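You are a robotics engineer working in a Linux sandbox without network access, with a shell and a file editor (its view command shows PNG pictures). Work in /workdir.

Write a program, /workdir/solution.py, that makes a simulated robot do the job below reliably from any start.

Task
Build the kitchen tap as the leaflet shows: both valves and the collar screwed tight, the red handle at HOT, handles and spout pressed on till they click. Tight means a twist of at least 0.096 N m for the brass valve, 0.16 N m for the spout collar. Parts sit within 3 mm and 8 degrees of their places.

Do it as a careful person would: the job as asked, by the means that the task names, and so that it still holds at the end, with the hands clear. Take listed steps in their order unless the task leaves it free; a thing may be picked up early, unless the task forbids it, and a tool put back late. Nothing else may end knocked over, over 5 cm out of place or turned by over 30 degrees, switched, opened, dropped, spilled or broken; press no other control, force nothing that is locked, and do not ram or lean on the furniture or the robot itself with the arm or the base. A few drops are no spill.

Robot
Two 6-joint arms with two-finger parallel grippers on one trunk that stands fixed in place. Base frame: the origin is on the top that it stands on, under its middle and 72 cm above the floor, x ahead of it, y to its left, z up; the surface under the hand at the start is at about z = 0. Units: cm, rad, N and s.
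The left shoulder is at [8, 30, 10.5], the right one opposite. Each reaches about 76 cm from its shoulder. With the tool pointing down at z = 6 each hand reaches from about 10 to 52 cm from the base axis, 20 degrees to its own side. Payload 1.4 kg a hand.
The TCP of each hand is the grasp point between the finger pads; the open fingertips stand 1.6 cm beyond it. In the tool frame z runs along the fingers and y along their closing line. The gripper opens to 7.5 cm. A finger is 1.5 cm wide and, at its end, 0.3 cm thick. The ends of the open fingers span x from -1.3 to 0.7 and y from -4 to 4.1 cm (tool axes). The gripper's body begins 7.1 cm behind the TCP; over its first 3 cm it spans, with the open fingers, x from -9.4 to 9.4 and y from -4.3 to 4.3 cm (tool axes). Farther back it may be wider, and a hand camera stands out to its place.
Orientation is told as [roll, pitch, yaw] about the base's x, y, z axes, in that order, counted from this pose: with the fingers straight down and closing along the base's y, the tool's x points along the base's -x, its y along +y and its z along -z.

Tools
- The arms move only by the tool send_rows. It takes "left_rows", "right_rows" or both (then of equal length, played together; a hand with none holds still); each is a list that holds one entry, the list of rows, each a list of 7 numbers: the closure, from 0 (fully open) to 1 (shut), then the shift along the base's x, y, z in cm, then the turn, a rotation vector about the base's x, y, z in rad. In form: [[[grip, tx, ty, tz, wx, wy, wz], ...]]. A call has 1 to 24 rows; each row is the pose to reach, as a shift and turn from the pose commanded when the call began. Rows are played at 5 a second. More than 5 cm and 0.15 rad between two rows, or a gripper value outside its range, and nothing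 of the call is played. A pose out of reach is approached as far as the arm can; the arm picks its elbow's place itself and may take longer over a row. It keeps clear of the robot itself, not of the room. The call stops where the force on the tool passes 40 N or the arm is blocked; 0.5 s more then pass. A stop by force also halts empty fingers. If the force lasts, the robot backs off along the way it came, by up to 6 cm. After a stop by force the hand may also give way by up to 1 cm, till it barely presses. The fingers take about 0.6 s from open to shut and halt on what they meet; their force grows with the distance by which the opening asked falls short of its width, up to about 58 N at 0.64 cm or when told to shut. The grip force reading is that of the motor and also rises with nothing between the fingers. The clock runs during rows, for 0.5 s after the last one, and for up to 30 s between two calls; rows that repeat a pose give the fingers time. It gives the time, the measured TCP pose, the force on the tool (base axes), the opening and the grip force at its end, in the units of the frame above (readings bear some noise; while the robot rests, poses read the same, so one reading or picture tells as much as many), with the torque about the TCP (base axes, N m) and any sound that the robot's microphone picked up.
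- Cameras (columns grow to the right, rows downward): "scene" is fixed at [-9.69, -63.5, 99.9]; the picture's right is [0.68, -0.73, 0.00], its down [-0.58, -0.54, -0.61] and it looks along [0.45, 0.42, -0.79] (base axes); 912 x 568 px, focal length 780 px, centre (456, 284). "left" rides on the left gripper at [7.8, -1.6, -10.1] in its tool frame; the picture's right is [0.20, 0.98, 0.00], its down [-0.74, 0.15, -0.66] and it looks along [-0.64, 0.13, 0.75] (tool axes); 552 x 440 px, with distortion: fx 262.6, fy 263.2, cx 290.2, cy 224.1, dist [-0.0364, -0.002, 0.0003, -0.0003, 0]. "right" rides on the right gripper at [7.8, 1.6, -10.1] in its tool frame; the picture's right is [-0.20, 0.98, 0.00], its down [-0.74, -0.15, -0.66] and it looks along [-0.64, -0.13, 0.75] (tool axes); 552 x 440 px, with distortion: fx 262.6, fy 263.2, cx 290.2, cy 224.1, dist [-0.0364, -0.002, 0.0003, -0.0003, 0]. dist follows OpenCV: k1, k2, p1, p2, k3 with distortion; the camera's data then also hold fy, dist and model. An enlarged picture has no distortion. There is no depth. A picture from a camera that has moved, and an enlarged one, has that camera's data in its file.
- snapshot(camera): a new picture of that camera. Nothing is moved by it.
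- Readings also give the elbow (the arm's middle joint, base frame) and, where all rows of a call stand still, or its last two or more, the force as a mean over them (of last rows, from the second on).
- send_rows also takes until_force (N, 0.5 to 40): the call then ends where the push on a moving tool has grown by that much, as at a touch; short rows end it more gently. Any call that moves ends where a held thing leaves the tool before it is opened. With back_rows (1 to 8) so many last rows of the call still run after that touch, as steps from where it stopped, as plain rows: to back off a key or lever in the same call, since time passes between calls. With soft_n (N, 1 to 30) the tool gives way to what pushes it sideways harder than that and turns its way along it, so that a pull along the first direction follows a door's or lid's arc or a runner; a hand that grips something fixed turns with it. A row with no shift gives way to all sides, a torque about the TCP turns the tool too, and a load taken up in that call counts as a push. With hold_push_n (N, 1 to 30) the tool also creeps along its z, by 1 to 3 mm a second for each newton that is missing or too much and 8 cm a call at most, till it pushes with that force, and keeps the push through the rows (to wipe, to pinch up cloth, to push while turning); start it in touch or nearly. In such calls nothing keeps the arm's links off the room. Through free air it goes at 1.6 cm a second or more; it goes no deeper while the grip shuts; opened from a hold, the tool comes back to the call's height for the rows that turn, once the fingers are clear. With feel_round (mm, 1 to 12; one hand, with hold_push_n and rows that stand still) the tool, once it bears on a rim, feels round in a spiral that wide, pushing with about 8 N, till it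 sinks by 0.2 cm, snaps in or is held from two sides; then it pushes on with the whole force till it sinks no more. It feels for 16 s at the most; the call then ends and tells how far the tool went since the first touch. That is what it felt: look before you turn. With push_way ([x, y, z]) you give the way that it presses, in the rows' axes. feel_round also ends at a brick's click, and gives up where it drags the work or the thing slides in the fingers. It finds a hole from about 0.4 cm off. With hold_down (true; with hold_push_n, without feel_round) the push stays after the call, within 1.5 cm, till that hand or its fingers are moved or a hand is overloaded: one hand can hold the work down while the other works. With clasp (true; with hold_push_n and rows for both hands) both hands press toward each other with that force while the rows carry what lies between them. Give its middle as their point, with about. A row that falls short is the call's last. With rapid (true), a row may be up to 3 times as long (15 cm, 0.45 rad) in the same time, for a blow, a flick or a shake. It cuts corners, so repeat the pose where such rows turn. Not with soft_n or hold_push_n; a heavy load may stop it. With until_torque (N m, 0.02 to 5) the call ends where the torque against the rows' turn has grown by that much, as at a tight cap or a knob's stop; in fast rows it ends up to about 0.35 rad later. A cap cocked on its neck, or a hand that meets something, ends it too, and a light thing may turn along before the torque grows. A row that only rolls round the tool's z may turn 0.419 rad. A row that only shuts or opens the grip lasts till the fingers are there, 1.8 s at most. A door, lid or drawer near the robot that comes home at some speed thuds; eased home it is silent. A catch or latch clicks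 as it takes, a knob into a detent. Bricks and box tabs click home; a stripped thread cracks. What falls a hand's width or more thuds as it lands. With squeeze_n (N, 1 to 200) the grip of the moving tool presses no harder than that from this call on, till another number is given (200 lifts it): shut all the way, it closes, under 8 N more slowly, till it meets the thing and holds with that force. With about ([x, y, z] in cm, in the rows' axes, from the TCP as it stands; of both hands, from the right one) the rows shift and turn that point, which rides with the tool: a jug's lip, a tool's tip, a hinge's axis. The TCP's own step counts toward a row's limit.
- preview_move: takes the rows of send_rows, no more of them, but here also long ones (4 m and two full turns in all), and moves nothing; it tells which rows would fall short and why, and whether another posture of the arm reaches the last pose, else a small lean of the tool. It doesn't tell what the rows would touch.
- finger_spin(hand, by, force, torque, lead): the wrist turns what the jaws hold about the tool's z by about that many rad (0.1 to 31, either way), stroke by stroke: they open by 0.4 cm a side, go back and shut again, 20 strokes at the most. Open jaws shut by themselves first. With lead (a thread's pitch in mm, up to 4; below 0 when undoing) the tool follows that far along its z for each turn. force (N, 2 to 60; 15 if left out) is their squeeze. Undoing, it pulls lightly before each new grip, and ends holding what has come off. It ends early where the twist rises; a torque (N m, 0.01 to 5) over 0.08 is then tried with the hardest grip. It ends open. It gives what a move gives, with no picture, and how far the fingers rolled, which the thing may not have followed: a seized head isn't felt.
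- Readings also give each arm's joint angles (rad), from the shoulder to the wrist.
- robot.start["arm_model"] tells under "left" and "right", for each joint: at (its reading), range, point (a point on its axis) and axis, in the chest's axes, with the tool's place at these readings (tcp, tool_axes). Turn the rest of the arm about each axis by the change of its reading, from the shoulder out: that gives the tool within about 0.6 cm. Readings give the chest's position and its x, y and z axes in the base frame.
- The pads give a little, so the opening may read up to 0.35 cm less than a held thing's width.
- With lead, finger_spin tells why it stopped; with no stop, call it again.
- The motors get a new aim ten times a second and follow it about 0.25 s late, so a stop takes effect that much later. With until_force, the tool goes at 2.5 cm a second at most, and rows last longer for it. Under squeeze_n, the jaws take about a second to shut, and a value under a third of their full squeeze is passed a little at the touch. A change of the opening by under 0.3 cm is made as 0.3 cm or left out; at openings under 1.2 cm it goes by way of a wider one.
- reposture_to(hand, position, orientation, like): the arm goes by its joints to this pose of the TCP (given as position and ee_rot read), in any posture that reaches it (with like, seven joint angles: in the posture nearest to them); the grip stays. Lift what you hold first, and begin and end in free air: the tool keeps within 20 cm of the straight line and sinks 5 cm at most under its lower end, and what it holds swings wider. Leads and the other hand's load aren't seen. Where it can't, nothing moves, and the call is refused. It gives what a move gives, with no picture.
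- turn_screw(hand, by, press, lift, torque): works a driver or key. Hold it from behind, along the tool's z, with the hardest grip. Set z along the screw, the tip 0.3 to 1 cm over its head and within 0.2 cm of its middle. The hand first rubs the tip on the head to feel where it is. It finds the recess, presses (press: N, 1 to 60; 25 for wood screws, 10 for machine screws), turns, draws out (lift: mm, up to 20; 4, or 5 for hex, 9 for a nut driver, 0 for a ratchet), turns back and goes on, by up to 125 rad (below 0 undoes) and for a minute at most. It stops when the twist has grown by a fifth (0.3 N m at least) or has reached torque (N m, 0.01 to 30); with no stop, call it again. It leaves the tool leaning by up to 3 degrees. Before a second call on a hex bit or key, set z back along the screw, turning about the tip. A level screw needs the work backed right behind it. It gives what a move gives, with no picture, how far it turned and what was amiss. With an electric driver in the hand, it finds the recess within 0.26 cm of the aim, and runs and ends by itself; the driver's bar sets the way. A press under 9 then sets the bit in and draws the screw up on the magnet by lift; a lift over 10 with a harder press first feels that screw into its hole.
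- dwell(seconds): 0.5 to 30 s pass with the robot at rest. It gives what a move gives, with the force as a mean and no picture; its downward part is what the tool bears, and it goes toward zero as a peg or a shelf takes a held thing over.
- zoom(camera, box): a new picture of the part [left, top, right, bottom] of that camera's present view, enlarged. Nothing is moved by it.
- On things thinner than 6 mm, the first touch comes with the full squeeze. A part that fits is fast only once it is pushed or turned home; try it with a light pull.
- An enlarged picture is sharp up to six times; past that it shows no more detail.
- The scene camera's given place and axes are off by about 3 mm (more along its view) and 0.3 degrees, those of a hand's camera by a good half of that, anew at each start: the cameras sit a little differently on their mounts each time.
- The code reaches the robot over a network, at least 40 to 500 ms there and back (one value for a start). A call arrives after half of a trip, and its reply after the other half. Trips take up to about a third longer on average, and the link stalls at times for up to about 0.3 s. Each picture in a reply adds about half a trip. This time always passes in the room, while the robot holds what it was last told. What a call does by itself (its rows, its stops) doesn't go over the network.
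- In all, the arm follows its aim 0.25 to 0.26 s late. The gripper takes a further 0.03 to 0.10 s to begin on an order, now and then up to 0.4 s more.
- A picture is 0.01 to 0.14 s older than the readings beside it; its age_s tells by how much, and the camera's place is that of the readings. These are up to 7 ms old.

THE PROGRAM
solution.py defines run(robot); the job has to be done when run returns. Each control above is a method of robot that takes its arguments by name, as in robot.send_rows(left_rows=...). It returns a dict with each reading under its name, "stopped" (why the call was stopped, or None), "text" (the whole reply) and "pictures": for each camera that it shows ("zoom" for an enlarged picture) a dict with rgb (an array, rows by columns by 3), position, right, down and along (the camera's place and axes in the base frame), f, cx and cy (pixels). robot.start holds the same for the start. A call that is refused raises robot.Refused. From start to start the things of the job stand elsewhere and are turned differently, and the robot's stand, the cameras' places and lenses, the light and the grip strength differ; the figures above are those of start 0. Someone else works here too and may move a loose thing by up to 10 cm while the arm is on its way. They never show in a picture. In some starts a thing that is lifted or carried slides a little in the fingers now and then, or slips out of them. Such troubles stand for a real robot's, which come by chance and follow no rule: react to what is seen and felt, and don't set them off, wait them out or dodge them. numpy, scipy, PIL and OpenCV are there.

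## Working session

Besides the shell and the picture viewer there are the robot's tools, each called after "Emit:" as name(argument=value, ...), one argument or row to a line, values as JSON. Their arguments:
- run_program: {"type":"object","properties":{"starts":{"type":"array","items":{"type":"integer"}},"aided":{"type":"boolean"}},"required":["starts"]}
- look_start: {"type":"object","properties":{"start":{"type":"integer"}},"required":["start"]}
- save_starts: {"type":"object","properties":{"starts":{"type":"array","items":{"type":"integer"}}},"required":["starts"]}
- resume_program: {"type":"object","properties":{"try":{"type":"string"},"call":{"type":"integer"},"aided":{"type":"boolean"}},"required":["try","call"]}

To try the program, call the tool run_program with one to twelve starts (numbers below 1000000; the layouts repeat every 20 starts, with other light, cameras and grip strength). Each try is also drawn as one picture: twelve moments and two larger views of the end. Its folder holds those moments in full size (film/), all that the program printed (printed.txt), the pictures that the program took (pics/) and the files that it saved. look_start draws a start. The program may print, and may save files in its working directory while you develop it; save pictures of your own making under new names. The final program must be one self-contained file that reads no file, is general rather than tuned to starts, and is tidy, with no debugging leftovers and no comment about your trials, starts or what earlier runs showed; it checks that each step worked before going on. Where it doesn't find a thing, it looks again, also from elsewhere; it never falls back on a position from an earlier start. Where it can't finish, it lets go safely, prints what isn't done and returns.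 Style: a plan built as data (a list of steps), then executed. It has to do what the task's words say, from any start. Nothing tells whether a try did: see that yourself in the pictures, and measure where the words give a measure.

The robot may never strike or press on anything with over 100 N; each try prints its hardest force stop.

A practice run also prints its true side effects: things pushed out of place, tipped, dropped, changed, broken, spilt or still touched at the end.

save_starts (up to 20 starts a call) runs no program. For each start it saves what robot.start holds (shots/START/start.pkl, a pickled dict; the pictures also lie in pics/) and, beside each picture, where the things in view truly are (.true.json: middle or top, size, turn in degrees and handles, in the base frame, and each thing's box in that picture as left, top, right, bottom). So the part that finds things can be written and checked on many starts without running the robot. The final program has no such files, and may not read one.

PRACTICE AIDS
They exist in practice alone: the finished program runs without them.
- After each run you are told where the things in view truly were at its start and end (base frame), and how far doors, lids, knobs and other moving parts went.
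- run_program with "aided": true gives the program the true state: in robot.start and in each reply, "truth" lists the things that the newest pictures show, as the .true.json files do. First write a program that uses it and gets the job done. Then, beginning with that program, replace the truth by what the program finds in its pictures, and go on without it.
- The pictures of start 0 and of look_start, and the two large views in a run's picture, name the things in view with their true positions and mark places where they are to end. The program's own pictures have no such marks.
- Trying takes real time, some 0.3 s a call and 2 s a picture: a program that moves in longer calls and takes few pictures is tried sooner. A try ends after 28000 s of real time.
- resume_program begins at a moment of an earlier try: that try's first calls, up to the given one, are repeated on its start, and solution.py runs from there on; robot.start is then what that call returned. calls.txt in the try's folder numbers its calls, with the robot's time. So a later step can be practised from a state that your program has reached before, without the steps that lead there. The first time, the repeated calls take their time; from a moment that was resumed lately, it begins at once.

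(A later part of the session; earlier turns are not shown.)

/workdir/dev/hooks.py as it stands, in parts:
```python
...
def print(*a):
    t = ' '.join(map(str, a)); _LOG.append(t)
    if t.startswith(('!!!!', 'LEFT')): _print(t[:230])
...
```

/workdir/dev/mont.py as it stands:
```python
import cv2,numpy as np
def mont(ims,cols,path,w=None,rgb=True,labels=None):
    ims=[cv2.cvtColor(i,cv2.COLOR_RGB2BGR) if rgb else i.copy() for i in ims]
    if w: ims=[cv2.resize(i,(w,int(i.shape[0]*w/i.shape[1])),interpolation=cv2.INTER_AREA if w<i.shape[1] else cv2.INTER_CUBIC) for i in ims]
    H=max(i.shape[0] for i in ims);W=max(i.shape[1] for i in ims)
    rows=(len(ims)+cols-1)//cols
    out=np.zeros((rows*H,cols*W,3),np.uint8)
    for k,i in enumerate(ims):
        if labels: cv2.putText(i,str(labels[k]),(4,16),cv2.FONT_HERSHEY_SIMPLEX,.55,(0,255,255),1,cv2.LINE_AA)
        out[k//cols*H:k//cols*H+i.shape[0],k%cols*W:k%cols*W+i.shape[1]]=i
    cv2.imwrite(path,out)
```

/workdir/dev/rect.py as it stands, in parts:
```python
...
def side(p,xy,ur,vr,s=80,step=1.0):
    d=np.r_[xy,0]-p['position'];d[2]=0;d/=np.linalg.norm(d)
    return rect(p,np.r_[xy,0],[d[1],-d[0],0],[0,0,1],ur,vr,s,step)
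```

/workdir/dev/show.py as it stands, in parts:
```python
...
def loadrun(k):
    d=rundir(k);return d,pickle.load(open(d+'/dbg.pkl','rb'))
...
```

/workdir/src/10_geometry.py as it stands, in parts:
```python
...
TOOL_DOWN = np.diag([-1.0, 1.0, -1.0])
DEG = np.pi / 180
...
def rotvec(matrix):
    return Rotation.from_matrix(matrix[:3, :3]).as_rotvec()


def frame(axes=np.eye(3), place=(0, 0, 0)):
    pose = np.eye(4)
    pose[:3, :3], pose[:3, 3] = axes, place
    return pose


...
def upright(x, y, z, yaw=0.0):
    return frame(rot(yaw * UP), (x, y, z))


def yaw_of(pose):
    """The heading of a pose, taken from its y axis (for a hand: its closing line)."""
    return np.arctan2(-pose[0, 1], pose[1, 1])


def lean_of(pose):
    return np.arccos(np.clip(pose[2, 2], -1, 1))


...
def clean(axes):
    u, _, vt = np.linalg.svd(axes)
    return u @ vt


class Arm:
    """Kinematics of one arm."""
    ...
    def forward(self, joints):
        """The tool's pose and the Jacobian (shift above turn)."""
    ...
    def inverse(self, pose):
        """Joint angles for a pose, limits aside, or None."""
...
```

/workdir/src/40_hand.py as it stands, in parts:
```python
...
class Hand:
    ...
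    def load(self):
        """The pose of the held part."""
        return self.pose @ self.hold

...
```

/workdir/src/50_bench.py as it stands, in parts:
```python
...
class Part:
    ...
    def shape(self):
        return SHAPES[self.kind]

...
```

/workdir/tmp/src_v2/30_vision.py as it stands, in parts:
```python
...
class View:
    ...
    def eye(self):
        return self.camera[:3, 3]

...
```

View /workdir/tmp/a.png

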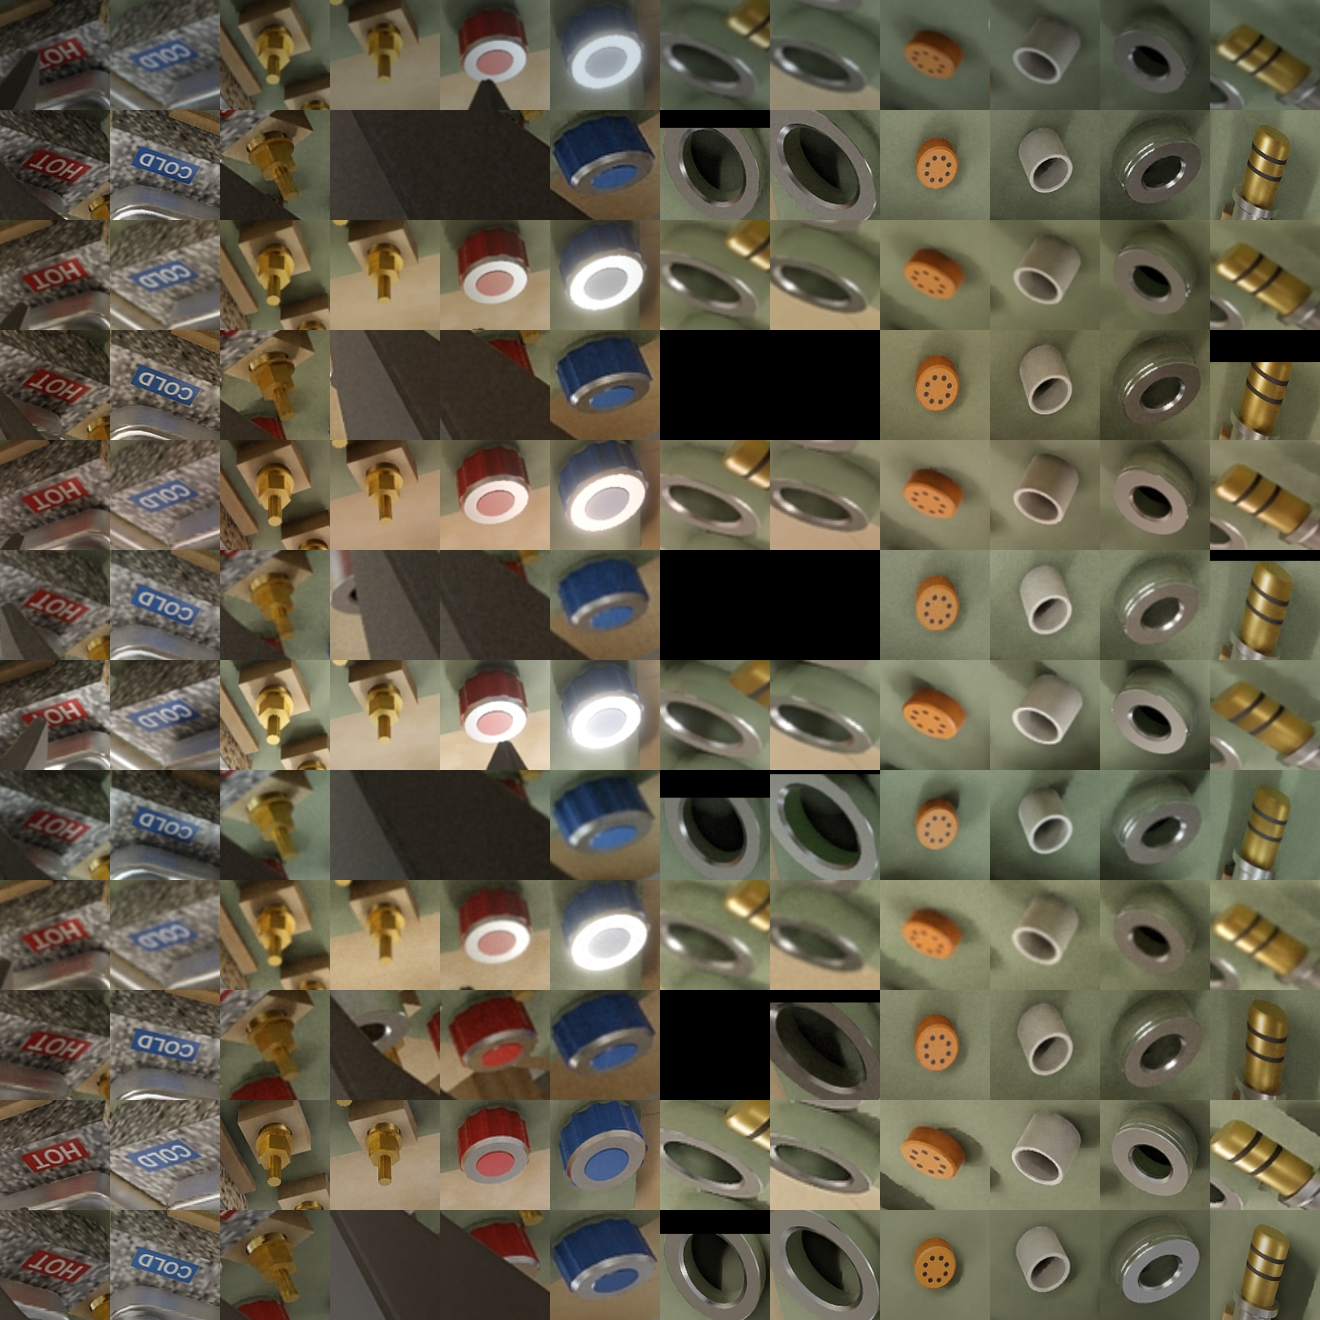

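```bash
cd /workdir && ls runs/023_start4/pics | sed -n '1,8p;$p'; ls runs/023_start4/pics | grep -c zoom.png; grep -c zoom runs/023_start4/calls.txt;  ls runs/023_start1/pics | grep -c zoom.png; grep -c zoom runs/023_start1/calls.txt; tail -2 runs/023_start4/calls.txt | cut -c1-200; python3 dev/show.py 023_start1 7 8 9 664 665 666 k=0.8 cols=3
```

```text
000_left.json
000_left.png
000_right.json
000_right.png
000_scene.json
000_scene.png
001_zoom.json
001_zoom.png
998_zoom.png
350
350
336
336
1345 2729.8 s send_rows
1346 2731.4 s send_rows
```

View /workdir/tmp/a.png

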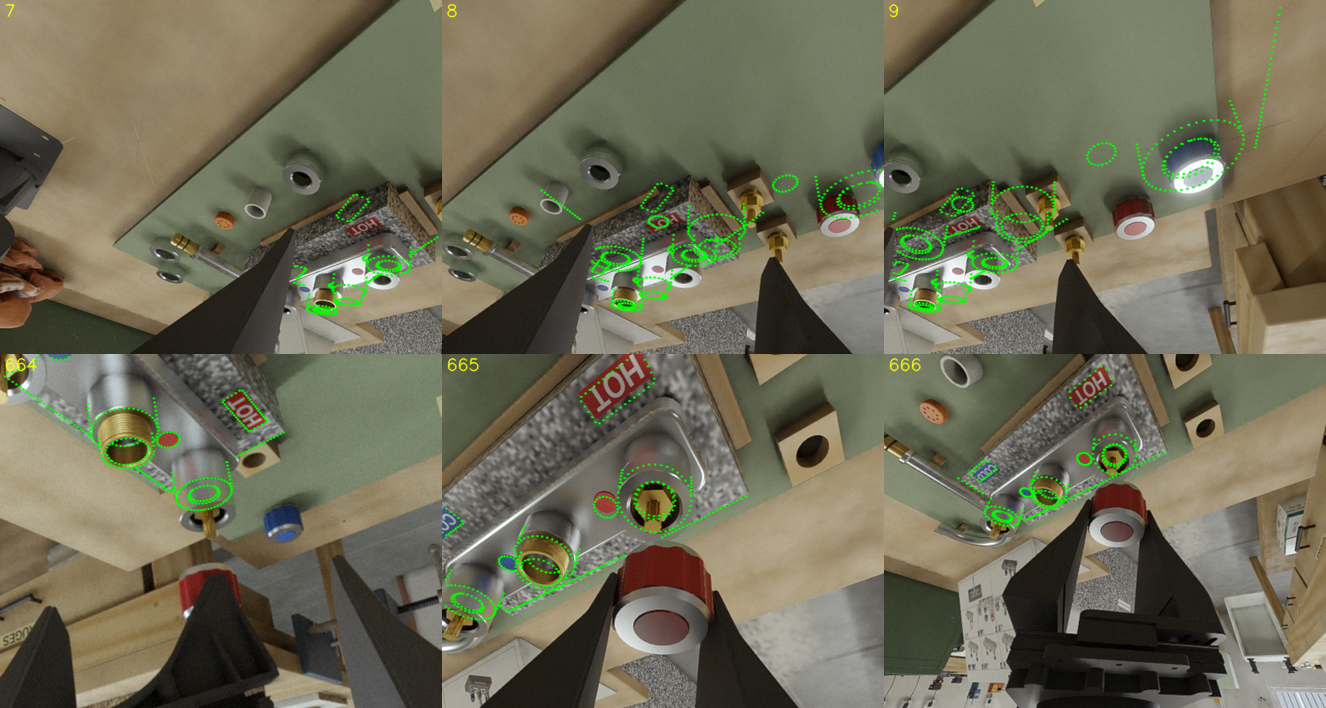

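```bash
cd /workdir && cat > tmp/t30.py <<'P'
import sys; sys.path.insert(0,'dev')
from show import *
T=upright(36.5,-4,0)
for run in sys.argv[1:]:
    d,D=loadrun(run); S=pickle.load(open(f'shots/{int(run.split("start")[1])%20}/start.pkl','rb'))
    log={c:(n,kw,r) for c,n,kw,r in D['log']}
    last=None; reads={}
    for c,n,kw,r in D['log']:
        if n!='zoom': last=r
        else: reads[c]=(kw['camera'],last)
    seen={}
    for f in D['fits']:
        if f['shape']=='tap' and f['score']>.5:
            v=f['views'][0]; side,r=reads[v['call']]
            if r is None: continue
            true=T@inv(f['pose'])@v['tool']
            read=frame(Rotation.from_euler('xyz',r[side+'_ee_rot']).as_matrix()@TOOL_DOWN,r[side+'_position'])
            key=(side,tuple((read[:3,3]/5).round()),round(yaw_of(read)/DEG/30))
            if key in seen: continue
            seen[key]=f"{side[0]} {v['call']:4d} s{f['score']:.2f} at {read[:3,3].round()} yaw {yaw_of(read)/DEG:4.0f} tilt {180-lean_of(read)/DEG:3.0f} err {(true[:3,3]-read[:3,3]).round(1)} {(rotvec(true[:3,:3]@read[:3,:3].T)/DEG).round(1)}"
    print(run); print('\n'.join(sorted(seen.values())))
    sc=np.array([f['score'] for f in D['fits'] if f['shape']=='tap' and f['starts'] is None]); print(np.sort(sc)[:14], np.median(sc))
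P
python3 tmp/t30.py 023_start1 023_start4 | sed 's/  */ /g; s/\. / /g; s/\.\]/]/g'
```

```text
023_start1
l 15 s0.67 at [21 14 22] yaw -45 tilt 24 err [ 0.4 1.5 -0.8] [ 2.4 3.8 -1 ]
l 32 s0.69 at [25 27 19] yaw -15 tilt 10 err [ 0.3 0.4 -0.6] [-0.7 4.3 -1.3]
l 62 s0.71 at [23 16 22] yaw -49 tilt 26 err [ 0.5 1.5 -0.9] [ 2 4.2 -1.4]
l 103 s0.67 at [16 16 19] yaw -62 tilt 9 err [ 0.2 1 -0.8] [3.4 2 0.6]
l 144 s0.58 at [33 6 23] yaw -77 tilt 38 err [ 0.3 1.3 -0.8] [ 2.3 4.3 -0.9]
l 324 s0.67 at [36 3 16] yaw -29 tilt 15 err [-0 1.5 -0.3] [ 2.9 3.3 -0.6]
l 418 s0.64 at [36 3 12] yaw -56 tilt 18 err [-0.1 1.4 -0.4] [ 2.5 3.1 -0.7]
l 474 s0.66 at [37 3 12] yaw -33 tilt 19 err [-0.1 1.4 -0.5] [ 2.6 3 -0.8]
l 498 s0.62 at [27 20 26] yaw -62 tilt 37 err [-0.2 0.7 -0.8] [ 0.4 4.2 -0.5]
l 545 s0.66 at [22 15 22] yaw -47 tilt 27 err [-0 1.3 -1.2] [ 2.6 2.5 -1.1]
l 610 s0.56 at [33 6 26] yaw -74 tilt 35 err [-1.1 1.2 -0.8] [2.3 3 2.1]
l 759 s0.62 at [38 5 18] yaw -42 tilt 15 err [-0.1 1.4 -0.4] [ 2.5 3.5 -0.6]
l 797 s0.57 at [37 3 19] yaw -42 tilt 24 err [-0.1 1.4 -0.6] [ 2.9 3.3 -1.1]
l 833 s0.61 at [ 37 -13 19] yaw -55 tilt 35 err [ 0.3 1.8 -1.2] [ 3.8 2.2 -0.9]
l 841 s0.61 at [ 36 -14 17] yaw -56 tilt 37 err [ 0.2 1.7 -1.2] [ 3.9 2.1 -1.2]
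l 932 s0.64 at [29 12 25] yaw -69 tilt 38 err [-0.1 1.1 -1.1] [ 1.5 3.3 -0.8]
l 961 s0.71 at [22 14 23] yaw -46 tilt 27 err [ 0.2 1.5 -1 ] [ 2.4 3.6 -0.9]
r 12 s0.60 at [ 21 -14 22] yaw 45 tilt 24 err [-1.5 1.7 1.1] [ 2.5 -0.7 -5.9]
r 40 s0.58 at [ 24 -27 17] yaw 10 tilt 5 err [-1.5 1 0.9] [ 0.1 -4.3 -6.6]
r 109 s0.58 at [ 14 -14 17] yaw 63 tilt 4 err [-1.1 1.5 0.3] [ 2.8 -0.5 -5.4]
r 145 s0.54 at [ 37 -13 16] yaw 35 tilt 21 err [-0.4 0.8 0.5] [ 3.1 -0.7 -3.8]
r 291 s0.50 at [ 37 -14 11] yaw 90 tilt 12 err [-0.3 0.8 -0.1] [ 2.6 0.2 -3.1]
r 323 s0.60 at [ 29 -14 22] yaw 67 tilt 31 err [-0.4 0.5 0.7] [ 2.7 -0.2 -3.5]
r 499 s0.70 at [36 4 17] yaw 48 tilt 17 err [-1.2 0.9 0.1] [ 3.6 -1.5 -3.1]
r 550 s0.62 at [ 22 -15 21] yaw 45 tilt 22 err [-0.8 0.9 0.6] [ 3.7 -1 -3.7]
r 580 s0.67 at [ 24 -26 18] yaw 12 tilt 7 err [-0.3 0.5 0.2] [ 1.7 -4.1 -3.9]
r 664 s0.56 at [ 29 -14 25] yaw 70 tilt 32 err [-0.7 0.3 0.5] [ 2.5 -1.2 -3.1]
r 832 s0.59 at [ 24 -27 24] yaw 49 tilt 36 err [-0.3 -0.2 0.7] [ 1.7 -1.9 -3 ]
r 910 s0.51 at [ 37 -13 18] yaw 30 tilt 19 err [-0.4 0.6 0.4] [ 3.6 -1 -3.9]
r 933 s0.57 at [36 -5 16] yaw 41 tilt 11 err [-0.8 1 0.1] [ 3.1 -2.3 -3.4]
r 950 s0.59 at [40 -3 17] yaw 41 tilt 20 err [-0.8 0.8 0.3] [ 3.6 -1.8 -3.2]
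r 973 s0.60 at [40 -2 17] yaw 42 tilt 20 err [-0.9 0.9 0.3] [ 3.7 -1.8 -3.1]
[0.24 0.37 0.41 0.46 0.48 0.49 0.49 0.5 0.5 0.51 0.52 0.54 0.54 0.54] 0.5967083479998606
023_start4
l 7 s0.75 at [22 14 22] yaw -45 tilt 24 err [ 0.5 0.7 -0.5] [2.8 0.5 2 ]
l 33 s0.74 at [24 26 19] yaw -12 tilt 7 err [ 0.1 0.3 -0.6] [2.3 0.5 1.2]
l 71 s0.67 at [32 6 23] yaw -76 tilt 36 err [ 0.1 0.7 -0.7] [3.5 0.9 2.3]
l 254 s0.69 at [36 4 16] yaw -33 tilt 14 err [ 0.1 0.5 -0.3] [ 3.7 -0.2 2.1]
l 393 s0.69 at [36 4 12] yaw -35 tilt 14 err [ 0 0.7 -0.3] [ 3.4 -0.3 2.4]
l 417 s0.66 at [27 20 25] yaw -62 tilt 37 err [-0.1 0.4 -0.6] [2.6 3.2 2.4]
l 534 s0.62 at [36 4 18] yaw -43 tilt 14 err [-0 0.6 -0.3] [3.5 0 2.2]
l 599 s0.58 at [ 36 -13 18] yaw -57 tilt 33 err [ 0.5 0.8 -1 ] [2.7 1.2 2 ]
l 608 s0.61 at [ 36 -13 17] yaw -58 tilt 35 err [ 0.4 0.6 -1 ] [2.8 1 1.9]
l 827 s0.58 at [ 36 -12 19] yaw -56 tilt 34 err [ 0.3 0.7 -0.9] [ 2.7 -0 2.2]
l 886 s0.69 at [29 13 24] yaw -70 tilt 37 err [-0.1 0.6 -0.9] [2.9 1.4 2.3]
l 1046 s0.54 at [38 -6 17] yaw -51 tilt 22 err [ 0.1 0.6 -0.7] [ 3.2 -0.3 2.1]
l 1052 s0.60 at [36 -5 15] yaw -51 tilt 17 err [ 0.2 0.8 -0.6] [ 3.4 -0.3 2 ]
l 1289 s0.65 at [29 -5 20] yaw 3 tilt 83 err [ 0.3 0.3 -0.4] [ 1.6 -1.5 1.8]
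l 1294 s0.57 at [35 -5 17] yaw 3 tilt 79 err [ 0.5 0.4 -0.5] [1.4 0.3 3 ]
l 1300 s0.61 at [35 -5 18] yaw 2 tilt 79 err [ 0.6 0.5 -0.6] [ 1.8 -0.5 3.5]
l 1303 s0.59 at [36 -3 19] yaw -62 tilt 81 err [ 0.6 0.1 -1.4] [1.9 2.6 2.4]
l 1309 s0.65 at [36 -3 19] yaw -76 tilt 82 err [ 0.6 -0.1 -1.3] [2.1 3.1 2.3]
l 1336 s0.60 at [34 3 18] yaw -76 tilt 90 err [ 0.7 -0.3 -1.1] [1.2 3.8 1.7]
r 12 s0.65 at [ 22 -14 22] yaw 45 tilt 24 err [ 0.4 -0.4 -0.1] [-2.5 1 1 ]
r 39 s0.64 at [ 24 -26 19] yaw 9 tilt 7 err [ 0 0.1 -0.1] [-1 1.5 1.6]
r 72 s0.60 at [ 36 -13 17] yaw 28 tilt 21 err [ 0 -0.3 -0.3] [-2.3 0.9 1.6]
r 79 s0.62 at [ 36 -12 15] yaw 28 tilt 22 err [ 0.2 -0.4 -0.3] [-1.9 1.7 1.9]
r 224 s0.62 at [ 37 -12 12] yaw -38 tilt 17 err [ 0.1 -0.4 -0.1] [-2.3 2.4 1.8]
r 253 s0.65 at [ 29 -13 22] yaw 66 tilt 37 err [ 0.4 -0.4 -0.4] [-2 0.7 1.2]
r 418 s0.71 at [36 5 18] yaw 47 tilt 20 err [ 0.2 -0.5 -0.4] [-2.2 -0.3 2.2]
r 425 s0.71 at [36 5 16] yaw 46 tilt 18 err [ 0.1 -0.5 -0.4] [-2.3 -0.2 2.3]
r 476 s0.64 at [ 36 -12 18] yaw 26 tilt 13 err [ 0 -0.4 -0.1] [-1.9 0.6 1.9]
r 533 s0.59 at [ 29 -13 25] yaw 66 tilt 35 err [ 0.1 -0.3 -0.4] [-2 -0.2 1.5]
r 598 s0.61 at [ 24 -27 25] yaw 48 tilt 37 err [-0.2 -0.1 -0.4] [-0.8 0.1 1.5]
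r 771 s0.63 at [ 22 -15 22] yaw 43 tilt 24 err [ 0.2 -0.5 -0.4] [-2.5 -0.1 1.8]
r 845 s0.55 at [ 37 -13 18] yaw 29 tilt 21 err [-0 -0.3 -0.2] [-2.4 0.7 1.7]
r 887 s0.60 at [36 -4 16] yaw 39 tilt 13 err [ 0.1 -0.3 -0.3] [-1.8 0.4 2.6]
r 924 s0.64 at [39 -1 18] yaw 38 tilt 17 err [ 0 -0.3 -0.3] [-2.3 0.5 2.3]
r 1045 s0.60 at [ 27 -20 24] yaw 58 tilt 35 err [ 0.1 -0.1 -0.5] [-1.4 0.3 1.7]
r 1210 s0.59 at [36 -3 12] yaw -44 tilt 17 err [-0 -0.4 -0.1] [-2.5 0.8 2 ]
r 1235 s0.65 at [35 -3 20] yaw -17 tilt 74 err [ 0.3 -0.3 -0.4] [-4.1 0.8 1.4]
[0.49 0.49 0.5 0.52 0.52 0.53 0.54 0.54 0.54 0.55 0.55 0.55 0.56 0.56] 0.6053346228005737
```

```bash
cd /workdir && cat > tmp/t31.py <<'P'
import sys; sys.path.insert(0,'dev')
from show import *
T=upright(36.5,-4,0)
def data(run):
    d,D=loadrun(run); S=pickle.load(open(f'shots/{int(run.split("start")[1])%20}/start.pkl','rb'))
    chest=frame(clean(np.array(S["chest axes"]).T),S["chest position"]);arms={s:Arm(S['arm_model'][s],chest) for s in('left','right')}
    last=None; reads={}
    for c,n,kw,r in D['log']:
        if n!='zoom': last=r
        else: reads[c]=(kw['camera'],last)
    out=[];seen=set()
    for f in D['fits']:
        if f['shape']=='tap' and f['score']>.5:
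            v=f['views'][0]; side,r=reads[v['call']]
            if r is None: continue
            rel=inv(f['pose'])@v['tool']
            read=frame(Rotation.from_euler('xyz',r[side+'_ee_rot']).as_matrix()@TOOL_DOWN,r[side+'_position'])
            key=(side,tuple((read[:3,3]/5).round()),round(yaw_of(read)/DEG/30))
            if key in seen: continue
            seen.add(key); out.append((side,v['call'],read,rel,arms[side].inverse(read)))
    return arms,out
if __name__=='__main__':
  for run in sys.argv[1:]:
    arms,out=data(run)
    for sag in (0,1):
      for side in arms:
        A=[];b=[]
        for s,c,read,rel,q in out:
            if s!=side or q is None: continue
            true=T@rel; J=arms[side].forward(q)[1]
            cols=[J]+([J@(J[2]/30)[:,None]] if sag else [])
            A.append(np.hstack(cols)); b.append(np.r_[true[:3,3]-read[:3,3],rotvec(true[:3,:3]@read[:3,:3].T)])
        w=1/np.array([.2]*3+[.5*DEG]*3); A=np.array(A); b=np.array(b); n=A.shape[2]
        x=np.linalg.lstsq(np.vstack([(A*w[:,None]).reshape(-1,n),np.eye(n)/(3*DEG)]),np.r_[(b*w).ravel(),np.zeros(n)],rcond=None)[0]
        r=(b-A@x)/np.r_[1,1,1,DEG,DEG,DEG]; r0=(b-b.mean(0))/np.r_[1,1,1,DEG,DEG,DEG]
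        print(run,side,sag,x/DEG,'rms',r.std(0),'max',abs(r).max(0),'const',abs(r0).max(0) if not sag else '')
P
python3 tmp/t31.py 023_start1 023_start4 | sed 's/  */ /g'
```

```text
023_start1 left 0 [-1.73 1.11 -0.14 3.03 -1.02 -2.06] rms [0.51 0.21 0.33 0.39 0.62 0.79] max [1.26 0.43 0.53 0.69 1.77 2.53] const [1.13 0.93 0.47 3.07 1.26 2.71]
023_start1 right 0 [ 1.02 -1.88 1.07 -1.88 -0.25 5.24] rms [0.44 0.48 0.55 0.57 0.86 1. ] max [1.62 0.99 0.97 1.28 1.55 2.41] const [0.78 1.02 0.66 2.62 2.73 2.69]
023_start1 left 1 [-1.73 1.75 0.18 3.21 -1.01 -2.06 0.47] rms [0.51 0.23 0.29 0.47 0.64 0.79] max [1.27 0.47 0.45 0.84 1.79 2.55] const 
023_start1 right 1 [ 1.01 -3.43 0.07 -2.1 -0.27 5.22 -1.34] rms [0.48 0.49 0.41 0.7 0.88 1. ] max [1.67 1.14 0.71 1.37 1.55 2.41] const 
023_start4 left 0 [ 0.07 1.27 -0.61 1.69 2.57 1.3 ] rms [0.19 0.13 0.23 0.29 0.59 0.46] max [0.49 0.33 0.5 0.72 1.42 1.06] const [0.4 0.74 0.7 1.39 2.96 1.25]
023_start4 right 0 [-0.02 1.1 -0.81 1.4 0.65 -2.23] rms [0.13 0.15 0.18 0.24 0.47 0.42] max [0.33 0.52 0.34 0.46 0.93 1.1 ] const [0.3 0.46 0.25 1.97 1.74 0.79]
023_start4 left 1 [ 0.07 0.93 -0.87 1.64 2.57 1.3 -0.24] rms [0.19 0.13 0.23 0.28 0.54 0.47] max [0.5 0.33 0.59 0.61 1.08 1.1 ] const 
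023_start4 right 1 [-0.02 1.34 -0.64 1.43 0.65 -2.23 0.2 ] rms [0.13 0.15 0.17 0.23 0.48 0.42] max [0.34 0.52 0.33 0.42 0.94 1.14] const 
```

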